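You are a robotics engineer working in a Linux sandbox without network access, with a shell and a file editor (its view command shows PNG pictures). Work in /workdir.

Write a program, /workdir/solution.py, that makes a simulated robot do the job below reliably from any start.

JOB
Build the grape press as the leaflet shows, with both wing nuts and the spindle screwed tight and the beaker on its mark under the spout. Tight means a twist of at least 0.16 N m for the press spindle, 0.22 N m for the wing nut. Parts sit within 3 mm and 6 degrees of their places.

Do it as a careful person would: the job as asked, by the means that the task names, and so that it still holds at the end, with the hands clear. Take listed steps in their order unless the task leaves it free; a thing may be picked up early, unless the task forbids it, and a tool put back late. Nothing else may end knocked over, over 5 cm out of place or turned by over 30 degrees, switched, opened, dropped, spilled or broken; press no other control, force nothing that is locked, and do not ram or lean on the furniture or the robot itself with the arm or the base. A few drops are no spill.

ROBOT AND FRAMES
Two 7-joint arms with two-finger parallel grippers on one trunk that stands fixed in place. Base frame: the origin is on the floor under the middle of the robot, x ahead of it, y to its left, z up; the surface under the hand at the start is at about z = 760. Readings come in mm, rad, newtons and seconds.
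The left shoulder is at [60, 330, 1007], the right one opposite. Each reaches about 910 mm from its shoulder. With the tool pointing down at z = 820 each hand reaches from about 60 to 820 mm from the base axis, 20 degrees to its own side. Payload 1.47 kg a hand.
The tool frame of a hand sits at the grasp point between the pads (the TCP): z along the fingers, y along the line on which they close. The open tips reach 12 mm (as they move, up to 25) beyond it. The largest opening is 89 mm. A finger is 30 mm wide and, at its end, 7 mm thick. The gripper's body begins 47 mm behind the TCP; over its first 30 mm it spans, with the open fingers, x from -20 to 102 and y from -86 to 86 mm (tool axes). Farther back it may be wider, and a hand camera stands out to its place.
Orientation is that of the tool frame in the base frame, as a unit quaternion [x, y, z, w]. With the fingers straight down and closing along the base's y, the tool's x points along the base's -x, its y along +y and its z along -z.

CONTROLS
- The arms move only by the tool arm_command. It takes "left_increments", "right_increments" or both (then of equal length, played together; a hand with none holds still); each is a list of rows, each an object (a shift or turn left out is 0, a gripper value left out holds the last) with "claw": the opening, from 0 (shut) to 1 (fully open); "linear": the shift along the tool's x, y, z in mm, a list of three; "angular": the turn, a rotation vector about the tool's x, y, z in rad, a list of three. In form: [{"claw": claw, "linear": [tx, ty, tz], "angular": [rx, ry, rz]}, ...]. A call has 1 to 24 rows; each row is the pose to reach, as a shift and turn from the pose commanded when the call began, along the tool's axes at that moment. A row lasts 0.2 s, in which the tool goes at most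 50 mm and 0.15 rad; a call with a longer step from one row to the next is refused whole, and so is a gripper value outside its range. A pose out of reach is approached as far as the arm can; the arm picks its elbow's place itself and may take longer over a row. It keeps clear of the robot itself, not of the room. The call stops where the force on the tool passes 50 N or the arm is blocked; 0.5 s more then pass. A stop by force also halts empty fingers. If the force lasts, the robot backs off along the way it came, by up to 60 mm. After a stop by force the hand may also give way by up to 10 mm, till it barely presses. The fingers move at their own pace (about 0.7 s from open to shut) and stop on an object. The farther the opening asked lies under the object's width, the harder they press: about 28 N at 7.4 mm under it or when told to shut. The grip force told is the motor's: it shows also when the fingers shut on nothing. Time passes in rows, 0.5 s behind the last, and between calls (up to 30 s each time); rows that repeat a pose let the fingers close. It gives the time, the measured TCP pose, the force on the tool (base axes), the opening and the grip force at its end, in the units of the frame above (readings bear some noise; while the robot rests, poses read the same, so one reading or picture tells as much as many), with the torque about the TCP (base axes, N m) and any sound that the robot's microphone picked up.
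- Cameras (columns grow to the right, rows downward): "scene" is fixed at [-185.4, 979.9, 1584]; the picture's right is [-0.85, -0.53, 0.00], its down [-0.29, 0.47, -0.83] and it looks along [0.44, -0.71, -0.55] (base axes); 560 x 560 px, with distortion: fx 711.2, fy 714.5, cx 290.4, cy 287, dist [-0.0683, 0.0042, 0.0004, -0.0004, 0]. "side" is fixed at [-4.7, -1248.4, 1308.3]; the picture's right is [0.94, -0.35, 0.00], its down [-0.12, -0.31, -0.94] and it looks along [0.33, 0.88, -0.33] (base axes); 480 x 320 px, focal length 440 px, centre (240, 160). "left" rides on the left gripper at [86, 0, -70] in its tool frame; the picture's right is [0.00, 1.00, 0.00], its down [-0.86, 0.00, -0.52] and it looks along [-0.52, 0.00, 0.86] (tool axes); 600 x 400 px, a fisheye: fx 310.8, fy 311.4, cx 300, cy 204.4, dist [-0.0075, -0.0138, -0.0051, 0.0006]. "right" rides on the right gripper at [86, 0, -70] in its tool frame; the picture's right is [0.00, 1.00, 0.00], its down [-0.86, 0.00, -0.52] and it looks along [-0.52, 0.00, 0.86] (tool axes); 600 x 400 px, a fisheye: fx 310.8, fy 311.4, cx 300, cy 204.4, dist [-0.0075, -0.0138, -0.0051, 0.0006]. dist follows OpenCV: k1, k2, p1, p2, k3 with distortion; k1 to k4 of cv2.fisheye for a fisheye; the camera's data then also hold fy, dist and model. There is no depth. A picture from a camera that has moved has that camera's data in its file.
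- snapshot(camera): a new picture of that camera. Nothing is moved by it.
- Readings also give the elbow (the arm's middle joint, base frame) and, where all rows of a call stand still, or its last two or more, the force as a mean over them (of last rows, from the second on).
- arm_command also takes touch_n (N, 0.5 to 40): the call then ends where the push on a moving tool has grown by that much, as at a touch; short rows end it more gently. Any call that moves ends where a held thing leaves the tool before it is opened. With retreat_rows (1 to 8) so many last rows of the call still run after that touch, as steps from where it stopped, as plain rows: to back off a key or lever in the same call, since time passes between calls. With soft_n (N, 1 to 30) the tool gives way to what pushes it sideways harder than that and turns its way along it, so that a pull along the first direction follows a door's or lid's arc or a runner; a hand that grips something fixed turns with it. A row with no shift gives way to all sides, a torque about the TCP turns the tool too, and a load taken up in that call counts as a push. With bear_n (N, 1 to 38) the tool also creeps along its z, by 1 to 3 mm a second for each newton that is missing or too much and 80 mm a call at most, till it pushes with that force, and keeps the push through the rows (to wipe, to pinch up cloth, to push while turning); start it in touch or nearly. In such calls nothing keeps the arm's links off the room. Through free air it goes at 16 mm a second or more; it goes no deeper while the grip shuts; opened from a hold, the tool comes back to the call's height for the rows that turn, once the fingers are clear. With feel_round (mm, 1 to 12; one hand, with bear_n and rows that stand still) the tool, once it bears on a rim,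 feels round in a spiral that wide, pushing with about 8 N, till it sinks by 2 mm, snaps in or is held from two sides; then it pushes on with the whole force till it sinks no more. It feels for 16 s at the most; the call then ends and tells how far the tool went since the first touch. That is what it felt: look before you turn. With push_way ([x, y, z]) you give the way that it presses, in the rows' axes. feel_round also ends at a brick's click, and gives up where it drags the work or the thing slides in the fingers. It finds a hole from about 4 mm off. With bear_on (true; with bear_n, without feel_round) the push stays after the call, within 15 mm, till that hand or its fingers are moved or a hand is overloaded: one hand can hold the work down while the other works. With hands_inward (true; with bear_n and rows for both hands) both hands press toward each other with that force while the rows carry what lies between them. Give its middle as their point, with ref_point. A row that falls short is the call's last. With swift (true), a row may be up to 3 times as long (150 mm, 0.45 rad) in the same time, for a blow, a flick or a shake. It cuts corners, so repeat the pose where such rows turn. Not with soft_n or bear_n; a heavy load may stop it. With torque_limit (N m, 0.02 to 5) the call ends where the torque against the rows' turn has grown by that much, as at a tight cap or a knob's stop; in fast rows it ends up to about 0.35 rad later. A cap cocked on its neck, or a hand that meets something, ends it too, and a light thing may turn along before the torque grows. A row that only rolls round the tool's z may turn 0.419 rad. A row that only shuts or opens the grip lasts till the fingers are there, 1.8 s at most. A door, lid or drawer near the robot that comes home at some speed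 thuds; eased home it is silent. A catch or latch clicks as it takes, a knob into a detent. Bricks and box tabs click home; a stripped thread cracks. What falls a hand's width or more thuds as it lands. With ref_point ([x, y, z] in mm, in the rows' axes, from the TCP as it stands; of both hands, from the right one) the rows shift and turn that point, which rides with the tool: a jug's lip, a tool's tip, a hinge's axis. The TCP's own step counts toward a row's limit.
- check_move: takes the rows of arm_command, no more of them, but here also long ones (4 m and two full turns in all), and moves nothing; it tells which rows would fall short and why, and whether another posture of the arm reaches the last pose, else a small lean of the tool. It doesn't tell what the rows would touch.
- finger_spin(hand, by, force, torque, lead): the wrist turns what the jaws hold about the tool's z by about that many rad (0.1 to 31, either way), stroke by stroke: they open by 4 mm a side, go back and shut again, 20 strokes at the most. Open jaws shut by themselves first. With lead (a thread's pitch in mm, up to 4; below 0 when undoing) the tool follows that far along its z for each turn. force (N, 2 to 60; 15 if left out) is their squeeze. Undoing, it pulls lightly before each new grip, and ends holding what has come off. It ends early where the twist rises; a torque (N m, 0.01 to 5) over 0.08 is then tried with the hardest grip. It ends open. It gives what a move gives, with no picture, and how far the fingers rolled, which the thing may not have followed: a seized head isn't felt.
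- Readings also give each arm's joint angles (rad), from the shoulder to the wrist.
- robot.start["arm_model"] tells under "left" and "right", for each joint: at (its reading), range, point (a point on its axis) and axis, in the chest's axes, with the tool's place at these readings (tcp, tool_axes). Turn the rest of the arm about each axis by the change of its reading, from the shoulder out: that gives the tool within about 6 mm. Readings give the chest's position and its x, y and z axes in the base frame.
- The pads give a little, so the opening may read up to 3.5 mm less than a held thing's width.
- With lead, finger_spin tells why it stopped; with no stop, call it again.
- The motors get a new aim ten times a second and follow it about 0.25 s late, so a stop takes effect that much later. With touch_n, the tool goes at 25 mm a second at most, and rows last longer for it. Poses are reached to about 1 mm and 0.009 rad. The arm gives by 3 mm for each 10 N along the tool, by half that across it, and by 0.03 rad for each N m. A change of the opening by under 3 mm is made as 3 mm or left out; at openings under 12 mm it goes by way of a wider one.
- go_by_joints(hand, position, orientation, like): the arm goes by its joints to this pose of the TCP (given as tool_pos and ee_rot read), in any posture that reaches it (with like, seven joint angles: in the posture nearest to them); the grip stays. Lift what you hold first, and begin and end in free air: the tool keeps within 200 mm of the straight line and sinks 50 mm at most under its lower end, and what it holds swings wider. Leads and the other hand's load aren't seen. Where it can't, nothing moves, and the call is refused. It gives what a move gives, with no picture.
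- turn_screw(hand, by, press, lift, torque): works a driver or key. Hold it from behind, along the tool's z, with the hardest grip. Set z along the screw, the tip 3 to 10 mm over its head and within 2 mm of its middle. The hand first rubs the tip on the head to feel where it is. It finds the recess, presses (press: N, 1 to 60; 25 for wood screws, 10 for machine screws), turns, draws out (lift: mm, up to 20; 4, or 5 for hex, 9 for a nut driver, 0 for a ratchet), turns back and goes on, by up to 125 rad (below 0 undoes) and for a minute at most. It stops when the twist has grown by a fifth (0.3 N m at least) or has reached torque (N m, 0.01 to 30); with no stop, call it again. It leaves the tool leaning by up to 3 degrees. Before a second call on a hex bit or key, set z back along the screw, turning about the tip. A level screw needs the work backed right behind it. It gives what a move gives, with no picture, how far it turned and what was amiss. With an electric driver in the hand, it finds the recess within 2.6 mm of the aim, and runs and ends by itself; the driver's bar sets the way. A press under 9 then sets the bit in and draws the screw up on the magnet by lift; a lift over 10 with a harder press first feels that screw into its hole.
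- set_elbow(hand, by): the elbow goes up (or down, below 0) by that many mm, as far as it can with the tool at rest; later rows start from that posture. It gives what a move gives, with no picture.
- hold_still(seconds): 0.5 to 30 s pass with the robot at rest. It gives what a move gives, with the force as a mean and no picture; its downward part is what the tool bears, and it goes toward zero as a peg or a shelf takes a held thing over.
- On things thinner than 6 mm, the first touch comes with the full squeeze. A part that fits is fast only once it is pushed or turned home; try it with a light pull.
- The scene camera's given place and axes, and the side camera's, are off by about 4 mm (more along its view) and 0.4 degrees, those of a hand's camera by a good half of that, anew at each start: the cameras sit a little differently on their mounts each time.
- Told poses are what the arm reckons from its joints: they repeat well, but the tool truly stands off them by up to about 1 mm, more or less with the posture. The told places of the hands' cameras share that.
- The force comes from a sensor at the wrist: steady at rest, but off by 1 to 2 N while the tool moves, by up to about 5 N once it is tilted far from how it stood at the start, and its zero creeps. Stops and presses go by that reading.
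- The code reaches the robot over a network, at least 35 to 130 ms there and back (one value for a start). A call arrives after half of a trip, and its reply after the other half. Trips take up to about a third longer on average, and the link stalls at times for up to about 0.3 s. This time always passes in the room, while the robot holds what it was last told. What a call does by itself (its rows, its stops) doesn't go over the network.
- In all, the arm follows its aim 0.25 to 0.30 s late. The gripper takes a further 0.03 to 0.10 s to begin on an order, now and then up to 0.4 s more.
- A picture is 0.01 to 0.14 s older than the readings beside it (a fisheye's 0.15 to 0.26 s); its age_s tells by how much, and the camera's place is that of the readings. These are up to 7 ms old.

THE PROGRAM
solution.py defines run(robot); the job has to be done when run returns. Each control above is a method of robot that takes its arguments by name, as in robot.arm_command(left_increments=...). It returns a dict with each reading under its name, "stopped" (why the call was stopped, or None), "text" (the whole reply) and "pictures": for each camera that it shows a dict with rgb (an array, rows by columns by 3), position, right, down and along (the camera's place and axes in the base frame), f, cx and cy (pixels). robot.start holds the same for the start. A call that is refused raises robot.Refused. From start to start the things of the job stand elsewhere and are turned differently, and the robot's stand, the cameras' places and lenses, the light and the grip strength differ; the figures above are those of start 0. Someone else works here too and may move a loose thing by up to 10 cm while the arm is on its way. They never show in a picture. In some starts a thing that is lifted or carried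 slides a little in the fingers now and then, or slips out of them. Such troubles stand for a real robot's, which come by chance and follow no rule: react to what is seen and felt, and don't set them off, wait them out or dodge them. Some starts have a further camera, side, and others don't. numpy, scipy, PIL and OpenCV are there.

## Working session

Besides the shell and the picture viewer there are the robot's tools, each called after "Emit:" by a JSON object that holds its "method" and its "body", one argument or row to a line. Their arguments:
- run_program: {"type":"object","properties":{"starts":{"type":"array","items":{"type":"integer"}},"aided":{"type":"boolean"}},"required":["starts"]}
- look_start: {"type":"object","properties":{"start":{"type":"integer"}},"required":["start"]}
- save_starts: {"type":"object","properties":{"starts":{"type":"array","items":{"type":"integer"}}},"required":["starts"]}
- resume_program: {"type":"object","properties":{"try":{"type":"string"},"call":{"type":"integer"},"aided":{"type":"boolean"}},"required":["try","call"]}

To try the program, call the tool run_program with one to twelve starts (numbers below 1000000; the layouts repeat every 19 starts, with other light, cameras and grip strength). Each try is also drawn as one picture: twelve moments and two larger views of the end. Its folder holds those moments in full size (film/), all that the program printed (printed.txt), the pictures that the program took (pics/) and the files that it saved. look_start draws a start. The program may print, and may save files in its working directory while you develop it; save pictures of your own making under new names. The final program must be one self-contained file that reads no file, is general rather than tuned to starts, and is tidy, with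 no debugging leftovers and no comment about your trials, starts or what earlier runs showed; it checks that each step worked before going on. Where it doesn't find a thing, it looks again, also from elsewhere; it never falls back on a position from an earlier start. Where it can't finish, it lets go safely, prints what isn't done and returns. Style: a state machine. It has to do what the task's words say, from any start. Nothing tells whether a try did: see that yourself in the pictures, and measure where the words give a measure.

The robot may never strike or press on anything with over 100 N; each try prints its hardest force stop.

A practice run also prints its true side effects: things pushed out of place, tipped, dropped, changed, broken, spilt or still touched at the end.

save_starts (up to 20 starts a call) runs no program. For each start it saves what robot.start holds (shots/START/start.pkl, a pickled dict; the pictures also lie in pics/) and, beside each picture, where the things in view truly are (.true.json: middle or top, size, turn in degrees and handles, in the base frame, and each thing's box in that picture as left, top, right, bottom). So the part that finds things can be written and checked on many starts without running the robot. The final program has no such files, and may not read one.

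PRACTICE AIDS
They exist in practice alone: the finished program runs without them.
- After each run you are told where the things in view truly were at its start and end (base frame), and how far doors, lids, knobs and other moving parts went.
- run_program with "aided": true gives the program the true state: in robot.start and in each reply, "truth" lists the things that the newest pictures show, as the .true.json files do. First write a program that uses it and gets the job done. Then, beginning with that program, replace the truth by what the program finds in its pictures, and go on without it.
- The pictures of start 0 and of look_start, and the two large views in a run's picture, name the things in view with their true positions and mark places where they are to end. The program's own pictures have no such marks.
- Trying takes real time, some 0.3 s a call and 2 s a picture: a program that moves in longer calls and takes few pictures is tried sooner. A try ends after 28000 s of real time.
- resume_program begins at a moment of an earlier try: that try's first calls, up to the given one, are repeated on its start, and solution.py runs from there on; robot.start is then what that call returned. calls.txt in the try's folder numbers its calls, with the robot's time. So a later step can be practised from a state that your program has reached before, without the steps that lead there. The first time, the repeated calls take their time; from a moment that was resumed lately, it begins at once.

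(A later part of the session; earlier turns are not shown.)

```bash
cd /workdir; wc -l src/*.py dev/*; cat mk.sh; cat src/a_geom.py src/b_see.py
```

```text
    279 src/a_geom.py
    248 src/b_see.py
    194 src/c_kit.py
     58 src/c_spot.py
    167 src/d_reach.py
    110 src/e_arm.py
    122 src/f_scene.py
    272 src/g_plan.py
     61 src/h_steps.py
    120 src/i_pilot.py
    414 src/j_job.py
     50 dev/cam.py
      0 dev/data
    114 dev/dbg.py
     21 dev/e1.py
     31 dev/e2.py
     17 dev/e3.py
     34 dev/e4.py
      9 dev/ed.py
     11 dev/fits.py
      3 dev/lg.sh
     29 dev/lib0.py
     41 dev/lib1.py
     31 dev/m1.py
     14 dev/m2.py
     20 dev/m3.py
     27 dev/m4.py
     60 dev/m5.py
     67 dev/meas.py
     18 dev/mont.py
     17 dev/p1.py
     12 dev/p3.py
     32 dev/pl.py
      3 dev/sm.sh
     76 dev/t.py
     44 dev/x1.py
     35 dev/x2.py
     56 dev/x3.py
     21 dev/x4.py
     14 dev/x5.py
   2952 total
#!/bin/bash
# ./mk.sh            -> final program;  ./mk.sh d ["extra python"] -> with debug layer
cd /workdir
if [ -n "$1" ]; then cat src/*.py dev/dbg.py > solution.py; echo "$2" >> solution.py; else cat src/*.py > solution.py; fi
python3 -c "import ast;ast.parse(open('solution.py').read())"; python3 -m pyflakes solution.py 2>/dev/null | head; wc -l solution.py
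"""Builds the grape press: staves, hoop, ring, plunger, yoke, wing nuts, spindle, beaker.

Lengths are in mm, angles in rad, poses are 4 x 4 matrices in the robot's base frame.
"""
import contextlib
import functools
import itertools
import math

import cv2
import numpy as np
from scipy import sparse
from scipy.spatial import ConvexHull
from scipy.spatial.transform import Rotation

EX, EY, EZ = np.eye(3)
TABLE = 760.0
BOARD = 770.0


# ---------------------------------------------------------------- poses

def unit(v):
    v = np.asarray(v, float)
    return v / (np.linalg.norm(v, axis=-1, keepdims=True) + 1e-12)


def cross(a, b):
    return a[..., [1, 2, 0]] * b[..., [2, 0, 1]] - a[..., [2, 0, 1]] * b[..., [1, 2, 0]]


def rot(vector):
    return cv2.Rodrigues(np.asarray(vector, float))[0]


def rotvec(matrix):
    m = matrix
    axis = np.array([m[2, 1] - m[1, 2], m[0, 2] - m[2, 0], m[1, 0] - m[0, 1]]) / 2
    sine, cosine = math.sqrt(axis @ axis), (m[0, 0] + m[1, 1] + m[2, 2] - 1) / 2
    if cosine < -0.99:
        return Rotation.from_matrix(m[:3, :3]).as_rotvec()
    return axis * math.atan2(sine, cosine) / (sine + 1e-15)


def pose(position=(0, 0, 0), matrix=None):
    out = np.eye(4)
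    out[:3, 3] = position
    if matrix is not None:
        out[:3, :3] = matrix
    return out


def flat(x, y, z, yaw=0.0):
    return pose((x, y, z), rot(EZ * yaw))


def turn(vector):
    return pose(matrix=rot(vector))


def inv(T):
    return pose(-T[:3, :3].T @ T[:3, 3], T[:3, :3].T)


def apply(T, points):
    return np.asarray(points, float) @ T[:3, :3].T + T[:3, 3]


def shifted(T, by):
    return pose(T[:3, 3] + by, T[:3, :3])


def nudged(T, twist, about):
    """T, shifted by twist[:3] and turned by twist[3:] about a point."""
    return pose(about + twist[:3]) @ turn(twist[3:]) @ pose(-about) @ T


def yaw_of(T):
    return math.atan2(T[1, 0], T[0, 0])


def tilt_of(T):
    return math.acos(np.clip(T[2, 2], -1, 1))


def wrap(angle, period=2 * math.pi):
    return (angle + period / 2) % period - period / 2


def apart(A, B):
    """Distance and angle between two poses."""
    return np.linalg.norm(A[:3, 3] - B[:3, 3]), np.linalg.norm(rotvec(inv(A) @ B))


def frame(position, z, x):
    """The pose with this z axis whose x axis is nearest to x."""
    z = unit(z)
    y = unit(np.cross(z, x))
    return pose(position, np.column_stack([np.cross(y, z), y, z]))


def between(A, B, share):
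    return pose(A[:3, 3] + share * (B[:3, 3] - A[:3, 3]), A[:3, :3] @ rot(share * rotvec(inv(A) @ B)))


def grid(*axes):
    return np.stack(np.meshgrid(*axes, indexing='ij'), -1).reshape(-1, len(axes)).astype(float)


def span(half, step):
    return np.arange(-int(half / step), int(half / step) + 1) * step


def circle(radius, z=0.0, n=24, phase=0.0):
    a = phase + np.arange(n) * 2 * math.pi / n
    return np.column_stack([radius * np.cos(a), radius * np.sin(a), np.full(n, float(z))])


# ---------------------------------------------------------------- shapes

class Solid:
    """A convex body: its corners and its faces as half spaces."""

    def __init__(self, corners, planes=None):
        self.corners = np.asarray(corners, float)
        if planes is None:
            planes = ConvexHull(self.corners).equations
            planes = planes[np.unique(planes.round(4), axis=0, return_index=True)[1]]
        self.planes = planes
        self.centre = (self.corners.min(0) + self.corners.max(0)) / 2
        self.radius = np.linalg.norm(self.corners - self.centre, axis=1).max()

    def at(self, T):
        normals = self.planes[:, :3] @ T[:3, :3].T
        return Solid(apply(T, self.corners), np.column_stack([normals, self.planes[:, 3] - normals @ T[:3, 3]]))

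    def distance(self, points):
        return (points @ self.planes[:, :3].T + self.planes[:, 3]).max(-1)

    def hides(self, points, eye, grow=-0.4):
        """Which points lie behind this body as seen from the eye."""
        way = points - eye
        t = np.clip(way @ (self.centre - eye) / (way * way).sum(1), 0, 1)
        near = np.linalg.norm(eye + way * t[:, None] - self.centre, axis=1) < self.radius + max(grow, 0)
        if near.any():
            start = self.planes[:, :3] @ eye + self.planes[:, 3] - grow
            slope = way[near] @ self.planes[:, :3].T
            t = -start / np.where(np.abs(slope) < 1e-9, 1e-9, slope)
            enter = np.where(slope < -1e-9, t, 0).max(1)
            leave = np.where(slope > -1e-9, t, 1).min(1)
            near[near] = np.maximum(enter, 0) < np.minimum(leave, 1)
        return near


def block(x0, x1, y0, y1, z0, z1):
    return Solid(list(itertools.product((x0, x1), (y0, y1), (z0, z1))))


def drum(radius, z0, z1, top=None, n=16):
    return Solid(np.vstack([circle(radius, z0, n), circle(top or radius, z1, n)]))


def skin(solid, step, radius=0.0):
    """Balls spread over the surface of a convex solid."""
    points = []
    for corners in solid.corners[ConvexHull(solid.corners).simplices]:
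        n = math.ceil(2 * np.linalg.norm(corners - np.roll(corners, 1, 0), axis=1).max() / step)
        shares = grid(range(n + 1), range(n + 1))
        shares = shares[shares.sum(1) <= n] / n
        points.append(corners[0] + shares @ (corners[1:] - corners[0]))
    points = np.vstack([solid.corners, *points])
    points = points[np.unique(np.floor(points / step), axis=0, return_index=True)[1]]
    return np.column_stack([points, np.full(len(points), radius)])


class Shape:
    """What a thing looks like (points on its edges) and the room it takes (convex solids).

    An edge row holds: point, direction, the normals of the two faces that meet there, and
    whether the faces blend, so that the edge shows only as an outline.
    """

    def __init__(self, step=3.0):
        self.step = step
        self.edges = np.zeros((0, 13))
        self.solids = []

    def add(self, points, ways, n1, n2, smooth=False):
        points = np.atleast_2d(points)
        columns = [np.broadcast_to(unit(v), points.shape) for v in (ways, n1, n2)]
        rows = np.hstack([points, *columns, np.full((len(points), 1), float(smooth))])
        self.edges = np.vstack([self.edges, rows])
        return self

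    def line(self, a, b, n1=EZ, n2=EZ, smooth=False):
        a, b = np.array(a, float), np.array(b, float)
        n = max(2, round(np.linalg.norm(b - a) / self.step))
        return self.add(a + np.outer((np.arange(n) + 0.5) / n, b - a), b - a, n1, n2, smooth)

    def outline(self, corners):
        for a, b in zip(corners, np.roll(corners, -1, 0)):
            self.line(a, b)
        return self

    def rim(self, radius, z, up=1, out=1, at=(0, 0, 0)):
        """A circular edge between a level face (up: 1 or -1) and a wall (out: 1, -1, or 0 for none)."""
        radial = circle(1, 0, max(16, 4 * round(1.6 * radius / self.step)))
        wall = radial * out if out else EZ * up
        return self.add(radial * radius + EZ * z + at, np.cross(EZ, radial), EZ * up, wall)

    def wall(self, radius, z0, z1, top=None, at=(0, 0, 0), n=48):
        top = top or radius
        lean = EZ * (radius - top) / (z1 - z0)
        sides = [circle(1, 0, n, s * math.pi / n) + lean for s in (-1, 1)]
        low, high = circle(radius, z0, n) + at, circle(top, z1, n) + at
        count = max(2, round((z1 - z0) / self.step))
        for share in (np.arange(count) + 0.5) / count:
            self.add(low + share * (high - low), high - low, *sides, smooth=True)
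        return self

    def cylinder(self, radius, z0, z1, at=(0, 0, 0), ends=(True, True)):
        self.wall(radius, z0, z1, at=at)
        for z, up, wanted in zip((z0, z1), (-1, 1), ends):
            if wanted:
                self.rim(radius, z, up, at=at)
        return self.fill(drum(radius, z0, z1).at(pose(at)))

    def prism(self, corners, z0, z1, T=np.eye(4), foot=True):
        """A convex polygon (anticlockwise), drawn out along z and placed at T."""
        low, high = [np.column_stack([corners, np.full(len(corners), z)]) for z in (z0, z1)]
        normals = unit(np.cross(np.roll(low, -1, 0) - low, EZ))
        part = Shape(self.step)
        for i, normal in enumerate(normals):
            j = (i + 1) % len(low)
            part.line(high[i], high[j], EZ, normal).line(low[j], high[j], normal, normals[j])
            if foot:
                part.line(low[i], low[j], -EZ, normal)
        return self.join(part.fill(Solid(np.vstack([low, high]))), T)

    def box(self, x0, x1, y0, y1, z0, z1, foot=True):
        return self.prism([(x0, y0), (x1, y0), (x1, y1), (x0, y1)], z0, z1, foot=foot)

    def stack(self, *levels):
        """A convex body through rectangles, each given as half length, half width and height."""
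        rings = [np.array([(-x, -y, z), (x, -y, z), (x, y, z), (-x, y, z)]) for x, y, z in levels]
        sides = [unit(np.cross(np.roll(a, -1, 0) - a, b - a)) for a, b in zip(rings, rings[1:])]
        faces = [[-EZ] * 4, *sides, [EZ] * 4]
        for i in range(4):
            for k in range(len(rings)):
                self.line(rings[k][i], rings[k][(i + 1) % 4], faces[k][i], faces[k + 1][i])
            for k, side in enumerate(sides):
                self.line(rings[k][i], rings[k + 1][i], side[i], side[i - 1])
        return self.fill(Solid(np.vstack(rings)))

    def fill(self, *solids):
        self.solids += solids
        return self

    def join(self, other, T=np.eye(4)):
        rows = other.edges.copy()
        rows[:, :3] = apply(T, rows[:, :3])
        for i in (3, 6, 9):
            rows[:, i:i + 3] = rows[:, i:i + 3] @ T[:3, :3].T
        self.edges = np.vstack([self.edges, rows])
        return self.fill(*self.bodies(T, other))

    def bodies(self, T, other=None):
        return [s.at(T) for s in (other or self).solids]

    def facing(self, eyes):
        """For each eye (in the shape's own frame), which edge rows are turned towards it."""
        a, b = [eyes @ n.T - (n * self.edges[:, :3]).sum(1) for n in (self.edges[:, 6:9], self.edges[:, 9:12])]
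        return np.where(self.edges[:, 12] > 0, a * b < 0, np.maximum(a, b) > 4)

    def seen_from(self, eye):
        rows = self.edges[self.facing(eye)]
        for solid in self.solids:
            rows = rows[~solid.hides(rows[:, :3], eye)]
        return rows


# ---------------------------------------------------------------- seeing

MOUNT = frame((86, 0, -70), (-0.517, 0, 0.856), EY)
LOOSE = (10, 10, 10, 0.4, 0.4, 0.4)
LEVEL = (10, 10, 0.1, 1e-4, 1e-4, 0.2)


def finger_tip(gap):
    """How far the fingers reach beyond the TCP at an opening."""
    return math.sqrt(60 ** 2 - (gap / 2 - 8.5) ** 2) - 35.7


def finger_bodies(gap):
    """The fingers and the palm, as far as they block the hand camera's view."""
    tip, bodies = finger_tip(gap), [block(-30, 30, -55, 55, -150, -47)]
    for s in (-1, 1):
        side = [(0, 1), (7.5, 1), (14, -28), (14, -46), (0, -46)]
        bodies.append(Solid([(x, s * (gap / 2 + y), tip + z) for x in (-16, 16) for y, z in side]))
        bodies.append(block(-30, 19, s * (gap / 2 - 2), s * 90, -80, tip - 42))
    return bodies


class Camera:
    """A hand's camera. Its mount is put right by looking at the press from several sides."""

    def __init__(self):
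        self.mount = MOUNT.copy()


class View:
    """One fisheye picture, with the pose of the tool that carried the camera."""

    def __init__(self, picture, camera, tool, gap):
        self.camera, self.tool = camera, tool
        self.rgb = np.asarray(picture['rgb'])
        self.size = np.array(self.rgb.shape[1::-1])
        self.focal = np.array([picture['f'], picture.get('fy', picture['f'])])
        self.centre = np.array([picture['cx'], picture['cy']])
        self.dist = np.asarray(picture['dist'], float)
        gain = 150 / np.percentile(self.rgb[60:-100, 100:-100].max(2), 80)
        self.tone = cv2.GaussianBlur(np.sqrt(self.rgb.astype(np.float32) * np.float32(gain) + 8), (0, 0), 0.6)
        self.fingers = [s.at(tool) for s in finger_bodies(gap)]
        self.maps = {}

    @property
    def pose(self):
        return self.tool @ self.camera.mount

    def project(self, points, at=None):
        at = self.pose if at is None else at
        c = (points - at[:3, 3]) @ at[:3, :3]
        r = np.hypot(c[..., 0], c[..., 1]) + 1e-9
        t = np.arctan2(r, c[..., 2])
        scale = t * np.polyval([*self.dist[3::-1], 1], np.minimum(t * t, 2)) / r
        return c[..., :2] * scale[..., None] * self.focal + self.centre

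    def rays(self, uv, at=None):
        at = self.pose if at is None else at
        xy = (uv - self.centre) / self.focal
        t = bent = np.linalg.norm(xy, axis=-1, keepdims=True) + 1e-9
        for _ in range(6):
            t = bent / np.polyval([*self.dist[3::-1], 1], t * t)
        return np.concatenate([xy * np.sin(t) / bent, np.cos(t)], -1) @ at[:3, :3].T

    def within(self, uv):
        return ((uv > 4) & (uv < self.size - 5)).all(-1) & (np.linalg.norm(uv - self.centre, axis=-1) < 305)

    def shows(self, points, blockers=()):
        """Which points (n x 3) are in the picture and hidden neither by the fingers nor by the blockers."""
        eye, clear = self.pose[:3, 3], self.within(self.project(points))
        for solid in (*self.fingers, *blockers):
            if clear.any():
                clear[clear] = ~solid.hides(points[clear], eye)
        return clear

    def read(self, image, uv):
        index = np.clip(np.rint(uv).astype(int), 0, self.size - 1)
        return image[index[..., 1], index[..., 0]]

    def cached(self, key, make):
        if key not in self.maps:
            self.maps[key] = make()
        return self.maps[key]

    def thin_edges(self):
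        """The picture's edges, one pixel wide, as complex numbers: twice the angle of their normal."""
        gx, gy = [cv2.Sobel(self.tone, cv2.CV_32F, *d, scale=1 / 8) for d in ((1, 0), (0, 1))]
        twice = cv2.GaussianBlur(np.dstack([(gx * gx - gy * gy).sum(2), 2 * (gx * gy).sum(2)]), (0, 0), 0.7)
        twice = twice[..., 0] + 1j * twice[..., 1]
        strength, angle = np.sqrt(np.abs(twice)).astype(np.float32), np.angle(twice) / 2
        v, u = np.indices(strength.shape, np.float32)
        ridge = np.ones(strength.shape, bool)
        for s in (-1, 1):
            ridge &= strength >= cv2.remap(strength, (u + s * np.cos(angle)).astype(np.float32),
                                           (v + s * np.sin(angle)).astype(np.float32), cv2.INTER_LINEAR)
        floor = 0.04 + 1.2 * np.median(strength)
        return np.clip((strength - floor) / 0.3, 0, 1) * ridge * np.exp(2j * angle)

    def field(self, blur):
        """The edges, spread out so that a shape still scores when it is a few pixels off."""
        def make():
            edges = self.cached('edges', self.thin_edges)
            spread = cv2.GaussianBlur(np.dstack([edges.real, edges.imag]).astype(np.float32), (0, 0), blur)
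            spread *= 2.5 * blur
            return (spread / np.maximum(1, np.linalg.norm(spread, axis=2, keepdims=True))).reshape(-1, 2).T.copy()
        return self.cached(('field', blur), make)

    def corners(self):
        """How much edges of differing directions crowd round each pixel, from 0 to 1."""
        def make():
            edges = self.cached('edges', self.thin_edges)
            parts = cv2.GaussianBlur(np.dstack([edges.real, edges.imag, np.abs(edges)]).astype(np.float32), (0, 0), 6)
            return np.clip((parts[..., 2] - np.hypot(parts[..., 0], parts[..., 1])) / 0.12, 0, 1)
        return self.cached('corners', make)

    def tint(self, name):
        """Where the picture has a colour, from 0 to 1."""
        def make():
            hue, pure, light = cv2.split(cv2.cvtColor((self.tone ** 2 - 8) / 150, cv2.COLOR_RGB2HSV))
            green = (hue > 75) & (hue < 185) & (pure > 0.14)
            mask = {'red': ((hue < 19) | (hue > 335)) & (pure > 0.35),
                    'warm': (hue > 19) & (hue < 58) & (pure > 0.2),
                    'black': (light < 0.52) & (pure < 0.62) & ~green,
                    'grey': (light > 0.35) & (pure < 0.42) & ~green,
                    'white': (light > 0.8) & (pure < 0.3) & ~green,
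                    'enamel': ((hue > 185) & (hue < 320)) | ((light > 0.3) & (pure < 0.36) & ~green)}[name]
            return cv2.GaussianBlur(mask.astype(np.float32), (0, 0), 1.0)
        return self.cached(name, make)

    def nearest_edges(self, uv, along, reach):
        """Looks across each expected edge; gives the offset of the edge found and how clear it is."""
        across = along[:, ::-1] * (-1, 1)
        steps = np.arange(-reach - 1.5, reach + 1.6, 0.5)
        lines = uv[:, None] + across[:, None] * steps[:, None]
        strips = [cv2.remap(self.tone, (lines + k * along[:, None]).astype(np.float32), None, cv2.INTER_LINEAR)
                  for k in (-1, 0, 1)]
        profile = sum(strips) / 3
        slope = np.linalg.norm(profile[:, 3:] - profile[:, :-3], axis=2)
        lengthwise = np.linalg.norm(strips[2] - strips[0], axis=2) * 0.75
        steps = (steps[3:] + steps[:-3]) / 2
        peak = (slope[:, 1:-1] >= slope[:, 2:]) & (slope[:, 1:-1] > slope[:, :-2])
        peak &= lengthwise[:, 2:-3] + lengthwise[:, 3:-2] < 1.4 * slope[:, 1:-1]
        merit = peak * np.minimum(slope[:, 1:-1], 2.5) * np.exp(-(steps[1:-1] / reach) ** 2)
        i, row = merit.argmax(1) + 1, np.arange(len(uv))
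        before, top, after = slope[row, i - 1], slope[row, i], slope[row, i + 1]
        offset = steps[i] + np.clip(0.25 * (before - after) / np.minimum(before - 2 * top + after, -1e-6), -0.25, 0.25)
        return offset, np.clip((top - 0.2) / 0.7, 0, 1) * (merit.max(1) > 0)


class Fit:
    """Draws a shape onto its edges in some pictures.

    give: how far (mm, rad) the pose is expected to be off, along and about the given axes,
    which pass through the shape's middle or through a pivot.
    """

    def __init__(self, shape, T, views, give=LOOSE, axes=np.eye(3), blockers=(), camera=None, pivot=None):
        self.shape, self.T, self.views, self.blockers, self.camera = shape, T, views, blockers, camera
        self.axes = np.kron(np.eye(2), axes)
        self.stiffness = 1 / np.array([*give, 3, 3, 3, 0.01, 0.01, 0.01, *(0.3, 0.3, 0.3, 1e-3, 1e-3, 1e-3) * len(views)])
        self.moved = np.zeros(len(self.stiffness))
        self.middle = shape.edges[:, :3].mean(0) if pivot is None else pivot
        self.match = self.evidence = 0.0
        self.seen = [None] * len(views)

    def eye(self, k):
        view = self.views[k]
        return nudged(view.pose, self.moved[12 + 6 * k:18 + 6 * k], view.pose[:3, 3])

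    def measure(self, k, reach, anew):
        """The visible edge points of one view: place, plane normal per pixel, offset, clearness, length."""
        view, eye = self.views[k], self.eye(k)
        if anew:
            rows = self.shape.seen_from(apply(inv(self.T), eye[:3, 3]))
            self.seen[k] = rows[view.shows(apply(self.T, rows[:, :3]), self.blockers)]
        points, ways = apply(self.T, self.seen[k][:, :3]), self.seen[k][:, 3:6] @ self.T[:3, :3].T
        if not len(points):
            return points, points, *np.zeros((3, 0))
        uv = view.project(points, eye)
        along = view.project(points + ways, eye) - uv
        offset, clear = view.nearest_edges(uv, unit(along), reach)
        normal = np.cross(unit(points - eye[:3, 3]), ways)
        length = np.linalg.norm(normal, axis=1)
        normal = unit(normal)
        gain = ((view.project(points + normal, eye) - uv) * unit(along)[:, ::-1] * (-1, 1)).sum(1)
        return points, normal * gain[:, None], offset, clear, length

    def step(self, reach, anew):
        middle, blocks, offsets, weights = apply(self.T, self.middle), [], [], []
        for k, view in enumerate(self.views):
            points, normal, offset, clear, length = self.measure(k, reach, anew)
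            rows = np.zeros((len(points), len(self.moved)))
            rows[:, :6] = np.hstack([normal, np.cross(points - middle, normal)]) @ self.axes
            own = -np.hstack([normal, np.cross(points - view.pose[:3, 3], normal)])
            rows[:, 12 + 6 * k:18 + 6 * k] = own
            if view.camera is self.camera:
                rows[:, 6:12] = own @ np.kron(np.eye(2), view.tool[:3, :3])
            blocks.append(rows), offsets.append(offset), weights.append(clear * length)
        rows, offset, weight = np.vstack(blocks), np.concatenate(offsets), np.concatenate(weights)
        change, scale = np.zeros(len(self.moved)), 0.15 + reach / 5
        for widen in (2, 1, 1):
            trust = weight / (1 + ((rows @ change - offset) / (scale * widen)) ** 2) / (0.6 + reach / 4) ** 2
            change = np.linalg.solve(rows.T @ (rows * trust[:, None]) + np.diag(self.stiffness ** 2),
                                     rows.T @ (offset * trust) - self.stiffness ** 2 * self.moved)
        self.moved += change
        self.T = nudged(self.T, self.axes @ change[:6], middle)
        if self.camera:
            self.camera.mount = nudged(self.camera.mount, change[6:12], self.camera.mount[:3, 3])

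    def run(self, *reaches):
        """Gives itself, with match (the share of the edges that were found) and evidence (their length)."""
        for i, reach in enumerate(reaches if self.views else ()):
            self.step(reach, i % 2 == 0)
        found = total = 0.0
        for k in range(len(self.views)):
            _, _, offset, clear, length = self.measure(k, 1.5, True)
            found += (length * np.minimum(1, 2 * clear) * np.exp(-(offset / 1.1) ** 4)).sum()
            total += length.sum()
        self.match = found / (total + 4)
        self.evidence = (found - 0.4 * total) * self.shape.step
        return self


def sweep(shape, middle, views, centre, rotations, shifts, blur):
    """Scores a shape, its middle near a centre, for every rotation (rows) and shift (columns)."""
    scores = np.zeros((len(rotations), len(shifts)), np.float32)
    for view in views:
        which, row = np.nonzero(shape.facing((view.pose[:3, 3] - centre) @ rotations + middle))
        points = centre + np.einsum('nij,nj->ni', rotations[which], shape.edges[row, :3] - middle)
        uv = view.project(points)
        keep = view.within(uv)
        if not keep.any():
            continue
        which, row, points, uv = which[keep], row[keep], points[keep], uv[keep]
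        _, first, column = np.unique(np.rint(uv) @ (1, view.size[0]), return_index=True, return_inverse=True)
        slope = view.project(points[first, None] + np.eye(3)) - uv[first, None]
        ways = np.einsum('nij,nj->ni', rotations[which], shape.edges[row, 3:6])
        along = np.einsum('ni,ni->n', ways, (slope @ (1, 1j) / np.linalg.norm(slope, axis=(1, 2))[:, None])[column])
        twice = -along ** 2 / (np.abs(along) + 1e-9)
        u, v = [np.clip(np.rint(uv[first, i, None] + slope[..., i] @ shifts.T), 0, view.size[i] - 1) for i in (0, 1)]
        index = (u + v * view.size[0]).astype(np.int32)
        for field, values in zip(view.field(blur), (twice.real, twice.imag)):
            weights = sparse.csr_matrix((values.astype(np.float32), (which, column)), (len(rotations), len(first)))
            scores += weights @ field[index]
        scores -= 0.2 * np.bincount(which, np.abs(along), len(rotations))[:, None]
    return scoreswc: dev/data: Is a directory
```

```bash
cd /workdir; cat src/c_kit.py src/c_spot.py
```

```text
# ---------------------------------------------------------------- the kit

PLATE = 834.0
SHOULDER = 932.0
ROD_TOP = 964.0
SLOT_RADIUS = 56.1
RAILS = (-125.4, -70.4)
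BLOCK = np.array([100.0, -55.0, 810.0])


def slot_frame(k):
    return turn(EZ * k * math.pi / 5) @ pose((SLOT_RADIUS, 0, 0))


def press_shape(step, whole=True):
    """The press base, about the middle of its pan, with x pointing away from the spout."""
    s = Shape(step)
    for k in range(10):
        s.join(Shape(step).outline(np.array([(-4.7, -14.4, PLATE), (4.7, -14.4, PLATE),
                                             (4.7, 14.4, PLATE), (-4.7, 14.4, PLATE)])), slot_frame(k))
    s.rim(70, PLATE).rim(86, 828.5).fill(drum(70, 815, PLATE, n=24), drum(86, 810, 828, n=32), drum(55, BOARD, 810))
    s.box(-150, 90, -118, 118, TABLE, BOARD, foot=False).fill(block(-107, -80, -10, 10, 814, 823))
    for y in (-1, 1):
        s.line((-107, 10 * y, 823), (-88, 10 * y, 823))
        if whole:
            s.cylinder(7, BOARD, SHOULDER, (0, 100 * y, 0), (False, True))
            s.cylinder(4, SHOULDER, ROD_TOP, (0, 100 * y, 0), (False, True))
    if whole:
        s.rim(25, BOARD, 1, 0, (-118, 0, 0)).rim(26.5, BOARD, 1, 0, (-118, 0, 0))
    return s


def stave_shape(step):
    return Shape(step).stack((2.7, 12.2, 0), (4.5, 14, 3), (4.5, 14, 73), (2.7, 12.2, 76))


def band(shape, inner, outer, z0, z1):
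    """Fills a ring's wall with short straight pieces."""
    for k in range(16):
        ends = [(r * math.cos(a), r * math.sin(a), z) for r in (inner / math.cos(0.2), outer)
                for a in (-math.pi / 16, math.pi / 16) for z in (z0, z1)]
        shape.fill(Solid(ends).at(turn(EZ * k * math.pi / 8)))
    return shape


def hoop_shape(step):
    s = Shape(step).rim(67, 16).rim(63.5, 16, 1, -1).rim(67, 0, -1).rim(63.5, 0, -1, -1)
    return band(s.box(66, 87.5, -3.5, 3.5, 0, 16).box(-87.5, -66, -3.5, 3.5, 0, 16), 63, 67, 0, 16)


def ring_shape(step):
    s = Shape(step).rim(67, 19).rim(53.5, 19, 1, -1).rim(67, 0, -1).rim(63.5, 0, -1, -1)
    s.box(66, 87.5, -3.5, 3.5, 0, 14).box(-87.5, -66, -3.5, 3.5, 0, 14)
    return band(band(s, 63, 67, 0, 16), 53.5, 67, 16, 19)


def plunger_shape(step):
    return Shape(step).cylinder(48.5, 0, 13).cylinder(12, 13, 75.5, ends=(False, True))


def yoke_shape(step):
    s = Shape(step).box(-15, 15, -114, 114, 0, 18)
    for y, radius in ((-100, 4.5), (0, 6.4), (100, 4.5)):
        s.rim(radius, 18, 1, 0, (0, y, 0)).rim(radius, 0, -1, 0, (0, y, 0))
    return s


def nut_shape(step):
    s = Shape(step).wall(8.8, 0, 13.2, 8, n=24).rim(8.8, 0, -1).rim(8, 13.2).rim(3.8, 13.2, 1, 0).rim(5.5, 0, -1, 0)
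    for side in (0, math.pi):
        s.prism([(7.6, 2.1), (18, 8.1), (20, 20.1), (11.9, 22.2), (6.2, 10.9)], -2, 2,
                turn(EZ * side) @ turn(EX * math.pi / 2))
    return s.fill(drum(8.8, 0, 13.2, 8))


def spindle_shape(step):
    """The spindle, about the underside of its six-lobed knob."""
    s = Shape(step).wall(2, -56, -52, 4.4).cylinder(4.4, -52, -31, ends=(False, False))
    s.cylinder(5.2, -31, -18, ends=(False, False)).cylinder(10.7, -18, 0, ends=(True, False))
    n = 6 * round(26 / step)
    edge = circle(1, 0, n) * (23.8 + 1.7 * np.cos(12 * math.pi * np.arange(n) / n))[:, None]
    way = np.roll(edge, -1, 0) - np.roll(edge, 1, 0)
    normal = unit(np.cross(way, EZ))
    s.add(edge, way, -EZ, normal).add(edge + 12 * EZ, way, EZ, normal)
    lobes = np.linalg.norm(edge, axis=1) > 24
    for z in np.arange(step / 2, 12, step):
        s.add((edge + z * EZ)[lobes], EZ, *[(normal + np.roll(normal, k, 0))[lobes] for k in (1, -1)], smooth=True)
    return s.fill(drum(25.8, -3.8, 12))


def tray_shape(step):
    return Shape(step).box(-155, 155, -135, 135, TABLE, BOARD, foot=False)


def rack_shape(step):
    """The tray with the rails for the staves and the block for the spindle."""
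    s = tray_shape(step).box(80, 120, -75, -35, BOARD, BLOCK[2], foot=False).rim(6.4, 0, 1, 0, BLOCK)
    for x in RAILS:
        s.box(x - 11, x - 5, -125, 125, BOARD, 785, foot=False).box(x + 5, x + 11, -125, 125, BOARD, 785, foot=False)
    return s


def mat_shape(step):
    """The tray with the mat for the small parts."""
    return tray_shape(step).box(-140, 140, -126, -76, BOARD, 772, foot=False)


def leaflet_shape(step):
    face = np.array([(0, -210, TABLE), (0, 210, TABLE), (151, 210, 1022), (151, -210, 1022)])
    return Shape(step).outline(face).fill(Solid([*face, (280, -210, TABLE), (280, 210, TABLE)]))


def beaker_shape(step):
    return Shape(step).wall(24, 0, 36).rim(24, 0, -1).rim(24, 36).rim(22, 36, 1, -1).fill(drum(24, 0, 36))


def lying(axes, spins, period):
    """Rotations that point a part's z along each axis, spun about it in so many steps of a period."""
    out = []
    for axis in axes:
        base = frame((0, 0, 0), axis, np.cross(EZ, axis) if abs(axis[2]) < 0.999 else EX)[:3, :3]
        out += [base @ rot(EZ * period * k / spins) for k in range(spins)]
    return np.array(out)


def directions(step, low=-90, high=90):
    """Directions about step degrees apart, between two elevations."""
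    out = []
    for up in np.radians(np.arange(high, low - 1, -step)):
        out += list(circle(math.cos(up), math.sin(up), max(1, round(360 * math.cos(up) / step))))
    return out


def rotations_about_z(half, step):
    return np.array([rot(EZ * a) for a in span(half, step)])


def streaks(length, z):
    """Level rows of probes in many directions."""
    return np.array([np.outer(span(length, length / 4), way) + EZ * z for way in circle(1, 0, 36)[:18]])


class Kind:
    """A sort of thing: its shape, how to spot it and the ways it may lie.

    Where its middle lies at height over the ground, one set of probes round that middle shows
    its tint and the halo doesn't.
    """

    def __init__(self, name, build, step, middle, height, tint, probes, halo, usual, unusual=None,
                 busy=False, sure=0.55, level=False, weight=0.3):
        self.name, self.shape, self.rough = name, build(step), build(2 * step)
        self.middle, self.height = np.array(middle, float), height
        self.tint, self.probes, self.halo = tint, probes.reshape(-1, *probes.shape[-2:]), halo
        self.usual, self.unusual = usual, usual if unusual is None else unusual
        self.busy, self.sure, self.level, self.weight = busy, sure, level, weight
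        self.corners = np.vstack([s.corners for s in self.shape.solids])
        self.radius = np.linalg.norm(self.corners - self.middle, axis=1).max()

    def balls(self):
        return np.vstack([skin(solid, 4 * self.shape.step) for solid in self.shape.solids])


UPRIGHT = [EZ]
TRAY_AREA, TRAY_HALO = grid(span(140, 35), span(120, 30), [0]), circle(1, 0, 4) * (175, 150, 0)
PRESS = Kind('press base', press_shape, 4, (0, 0, PLATE), PLATE - TABLE, 'red', circle(35, 0, 8), circle(110, 0, 8),
             rotations_about_z(0.5, 0.06), lying(UPRIGHT, 90, 2 * math.pi), level=True)
RACK = Kind('rack tray', rack_shape, 5, (0, 0, BOARD), 10, 'warm', TRAY_AREA, TRAY_HALO,
            rotations_about_z(0.2, 0.04), level=True)
MAT = Kind('mat tray', mat_shape, 5, (0, 0, BOARD), 10, 'warm', TRAY_AREA, TRAY_HALO,
           rotations_about_z(0.2, 0.04), level=True)
LEAFLET = Kind('leaflet', leaflet_shape, 5, (75.5, 0, 891), 131, 'white',
               np.array([(75 * u, y, 131 * u) for u in span(0.9, 0.3) for y in span(200, 40)]),
               np.array([(-85, -100, -131), (-85, 100, -131), (-40, -230, -70), (-40, 230, -70)]),
               rotations_about_z(0.3, 0.03), level=True)
STAVE = Kind('stave', stave_shape, 2, (0, 0, 38), 6, 'warm', streaks(30, 3), circle(50, 0, 8),
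             lying(directions(9, 0, 0)[:20], 2, math.pi), lying(directions(11, 0), 8, math.pi), busy=True)
HOOP = Kind('lower hoop', hoop_shape, 3, (0, 0, 8), 8, 'black', circle(65.5, 6, 20), circle(40, 0, 8),
            lying(UPRIGHT, 30, math.pi), lying(directions(9, 45), 20, math.pi), weight=2)
RING = Kind('top ring', ring_shape, 3, (0, 0, 10), 10, 'grey', circle(60, 8, 20), circle(35, 0, 8),
            lying(UPRIGHT, 30, math.pi), lying(directions(9, 45), 20, math.pi), weight=2)
PLUNGER = Kind('plunger', plunger_shape, 3, (0, 0, 45), 45, 'grey', circle(6, 29, 4), circle(26, 29, 8),
               lying(UPRIGHT, 1, math.pi), lying(directions(9, 0), 1, math.pi), weight=3)
YOKE = Kind('yoke', yoke_shape, 3, (0, 0, 9), 9, 'red', streaks(112, 8), circle(135, 0, 8),
            lying(UPRIGHT, 60, math.pi), lying(directions(15, 0), 36, math.pi), sure=0.68, weight=4)
NUT = Kind('wing nut', nut_shape, 1.5, (0, 0, 9), 9, 'warm', circle(5, 0, 4), circle(32, 0, 8),
           lying(directions(15), 12, math.pi), busy=True, sure=0.5)
SPINDLE = Kind('spindle', spindle_shape, 1.5, (0, 0, 4), 23, 'black', circle(9, 4, 8), circle(45, 0, 8),
               lying(directions(9, 0, 54), 2, math.pi / 3), lying(directions(10), 2, math.pi / 3), sure=0.5, weight=1.6)
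BEAKER = Kind('beaker', beaker_shape, 2, (0, 0, 18), 20, 'enamel', circle(15, 12, 12), circle(42, 8, 8),
              lying(directions(9, 45), 1, math.pi), lying(directions(10), 1, math.pi), sure=0.52)


# ---------------------------------------------------------------- spotting

def hints(kind, views, places, count, blockers=()):
    """The places whose colour and clutter speak most for a thing of this kind."""
    total, seen = np.zeros((len(places), len(kind.probes))), np.zeros(len(places))
    for view in views:
        image = view.tint(kind.tint) * view.corners() if kind.busy else view.tint(kind.tint)
        shown = view.shows(places, blockers)
        inside = view.read(image, view.project(places[shown, None, None] + kind.probes)).mean(2)
        outside = view.read(image, view.project(places[shown, None] + kind.halo)).mean(1, keepdims=True)
        total[shown] += np.sqrt(inside) * (1 - 0.7 * outside)
        seen += shown
    merit, chosen = total.max(1) / (seen + 0.5), []
    while len(chosen) < count and merit.max() > 0.1:
        chosen.append(places[merit.argmax()])
        merit[np.linalg.norm(places - chosen[-1], axis=1) < max(20, 0.25 * kind.radius)] = 0
    return chosen


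def spot(kind, views, centre, rotations, blockers=(), half=15, rise=9, tries=3):
    """Fits of a thing whose middle is near a place, the best first."""
    views = [v for v in views if v.within(v.project(centre))]
    if not views:
        return []
    pixel = min(np.linalg.norm(v.pose[:3, 3] - centre) / v.focal[0] for v in views)
    shifts = grid(span(half, 3), span(half, 3), span(0 if kind.level else rise, 4.5))
    blur = float(np.clip(round(1.8 / pixel), 2, 3))
    scores = sweep(kind.rough, kind.middle, views, centre, rotations, shifts, blur)
    give = LEVEL if kind.level else LOOSE
    fits, least = [], 0.6 * scores.max()
    while len(fits) < tries and scores.max() > least:
        k, i = np.unravel_index(scores.argmax(), scores.shape)
        T = pose(centre + shifts[i] - rotations[k] @ kind.middle, rotations[k])
        fits.append(Fit(kind.shape, T, views, give, blockers=blockers).run(5, 4, 3, 2))
        alike = np.einsum('nij,ij->n', rotations, rotations[k]) > 1 + 2 * math.cos(0.45)
        scores[np.ix_(alike, (np.abs(shifts - shifts[i]) < (10, 10, 5)).all(1))] = -np.inf
    return sorted(fits, key=lambda fit: -fit.evidence)


def best(fits):
    return max(fits, key=lambda fit: fit.match)


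def fit_in_hand(kind, hold, view):
    """The fit of a held part: where it was gripped or slid straight down, unless it has clearly swung."""
    _, closing, along = view.tool[:3, :3].T
    down = unit(closing * closing[2] - EZ + 0.01 * along)
    axes, pivot = np.column_stack([np.cross(closing, down), closing, down]), apply(view.tool, 12 * EZ)

    def fit(aside, slide, swing, give, *reaches):
        T = nudged(view.tool @ hold, np.concatenate([axes @ (aside, 0, slide), closing * swing]), pivot)
        return Fit(kind.shape, T, [view], give, axes, pivot=apply(inv(T), pivot)).run(*reaches)
    firm, *slid = [fit(0, slide, 0, (0.6, 0.4, 1, 0.012, 0.02, 0.012), 4, 3, 2, 2) for slide in (0, 2.5, 5, 7.5, 10)]
    swung = [fit(*moved, (4, 0.5, 4, 0.03, 0.15, 0.03), 6, 4, 3, 2) for moved in grid((-4, 0, 4), (0, 5), span(0.3, 0.15))]
    return max((firm.match, firm), (best(slid).match - 0.025, best(slid)), (best(swung).match - 0.12, best(swung)),
               key=lambda pair: pair[0])[1]
```

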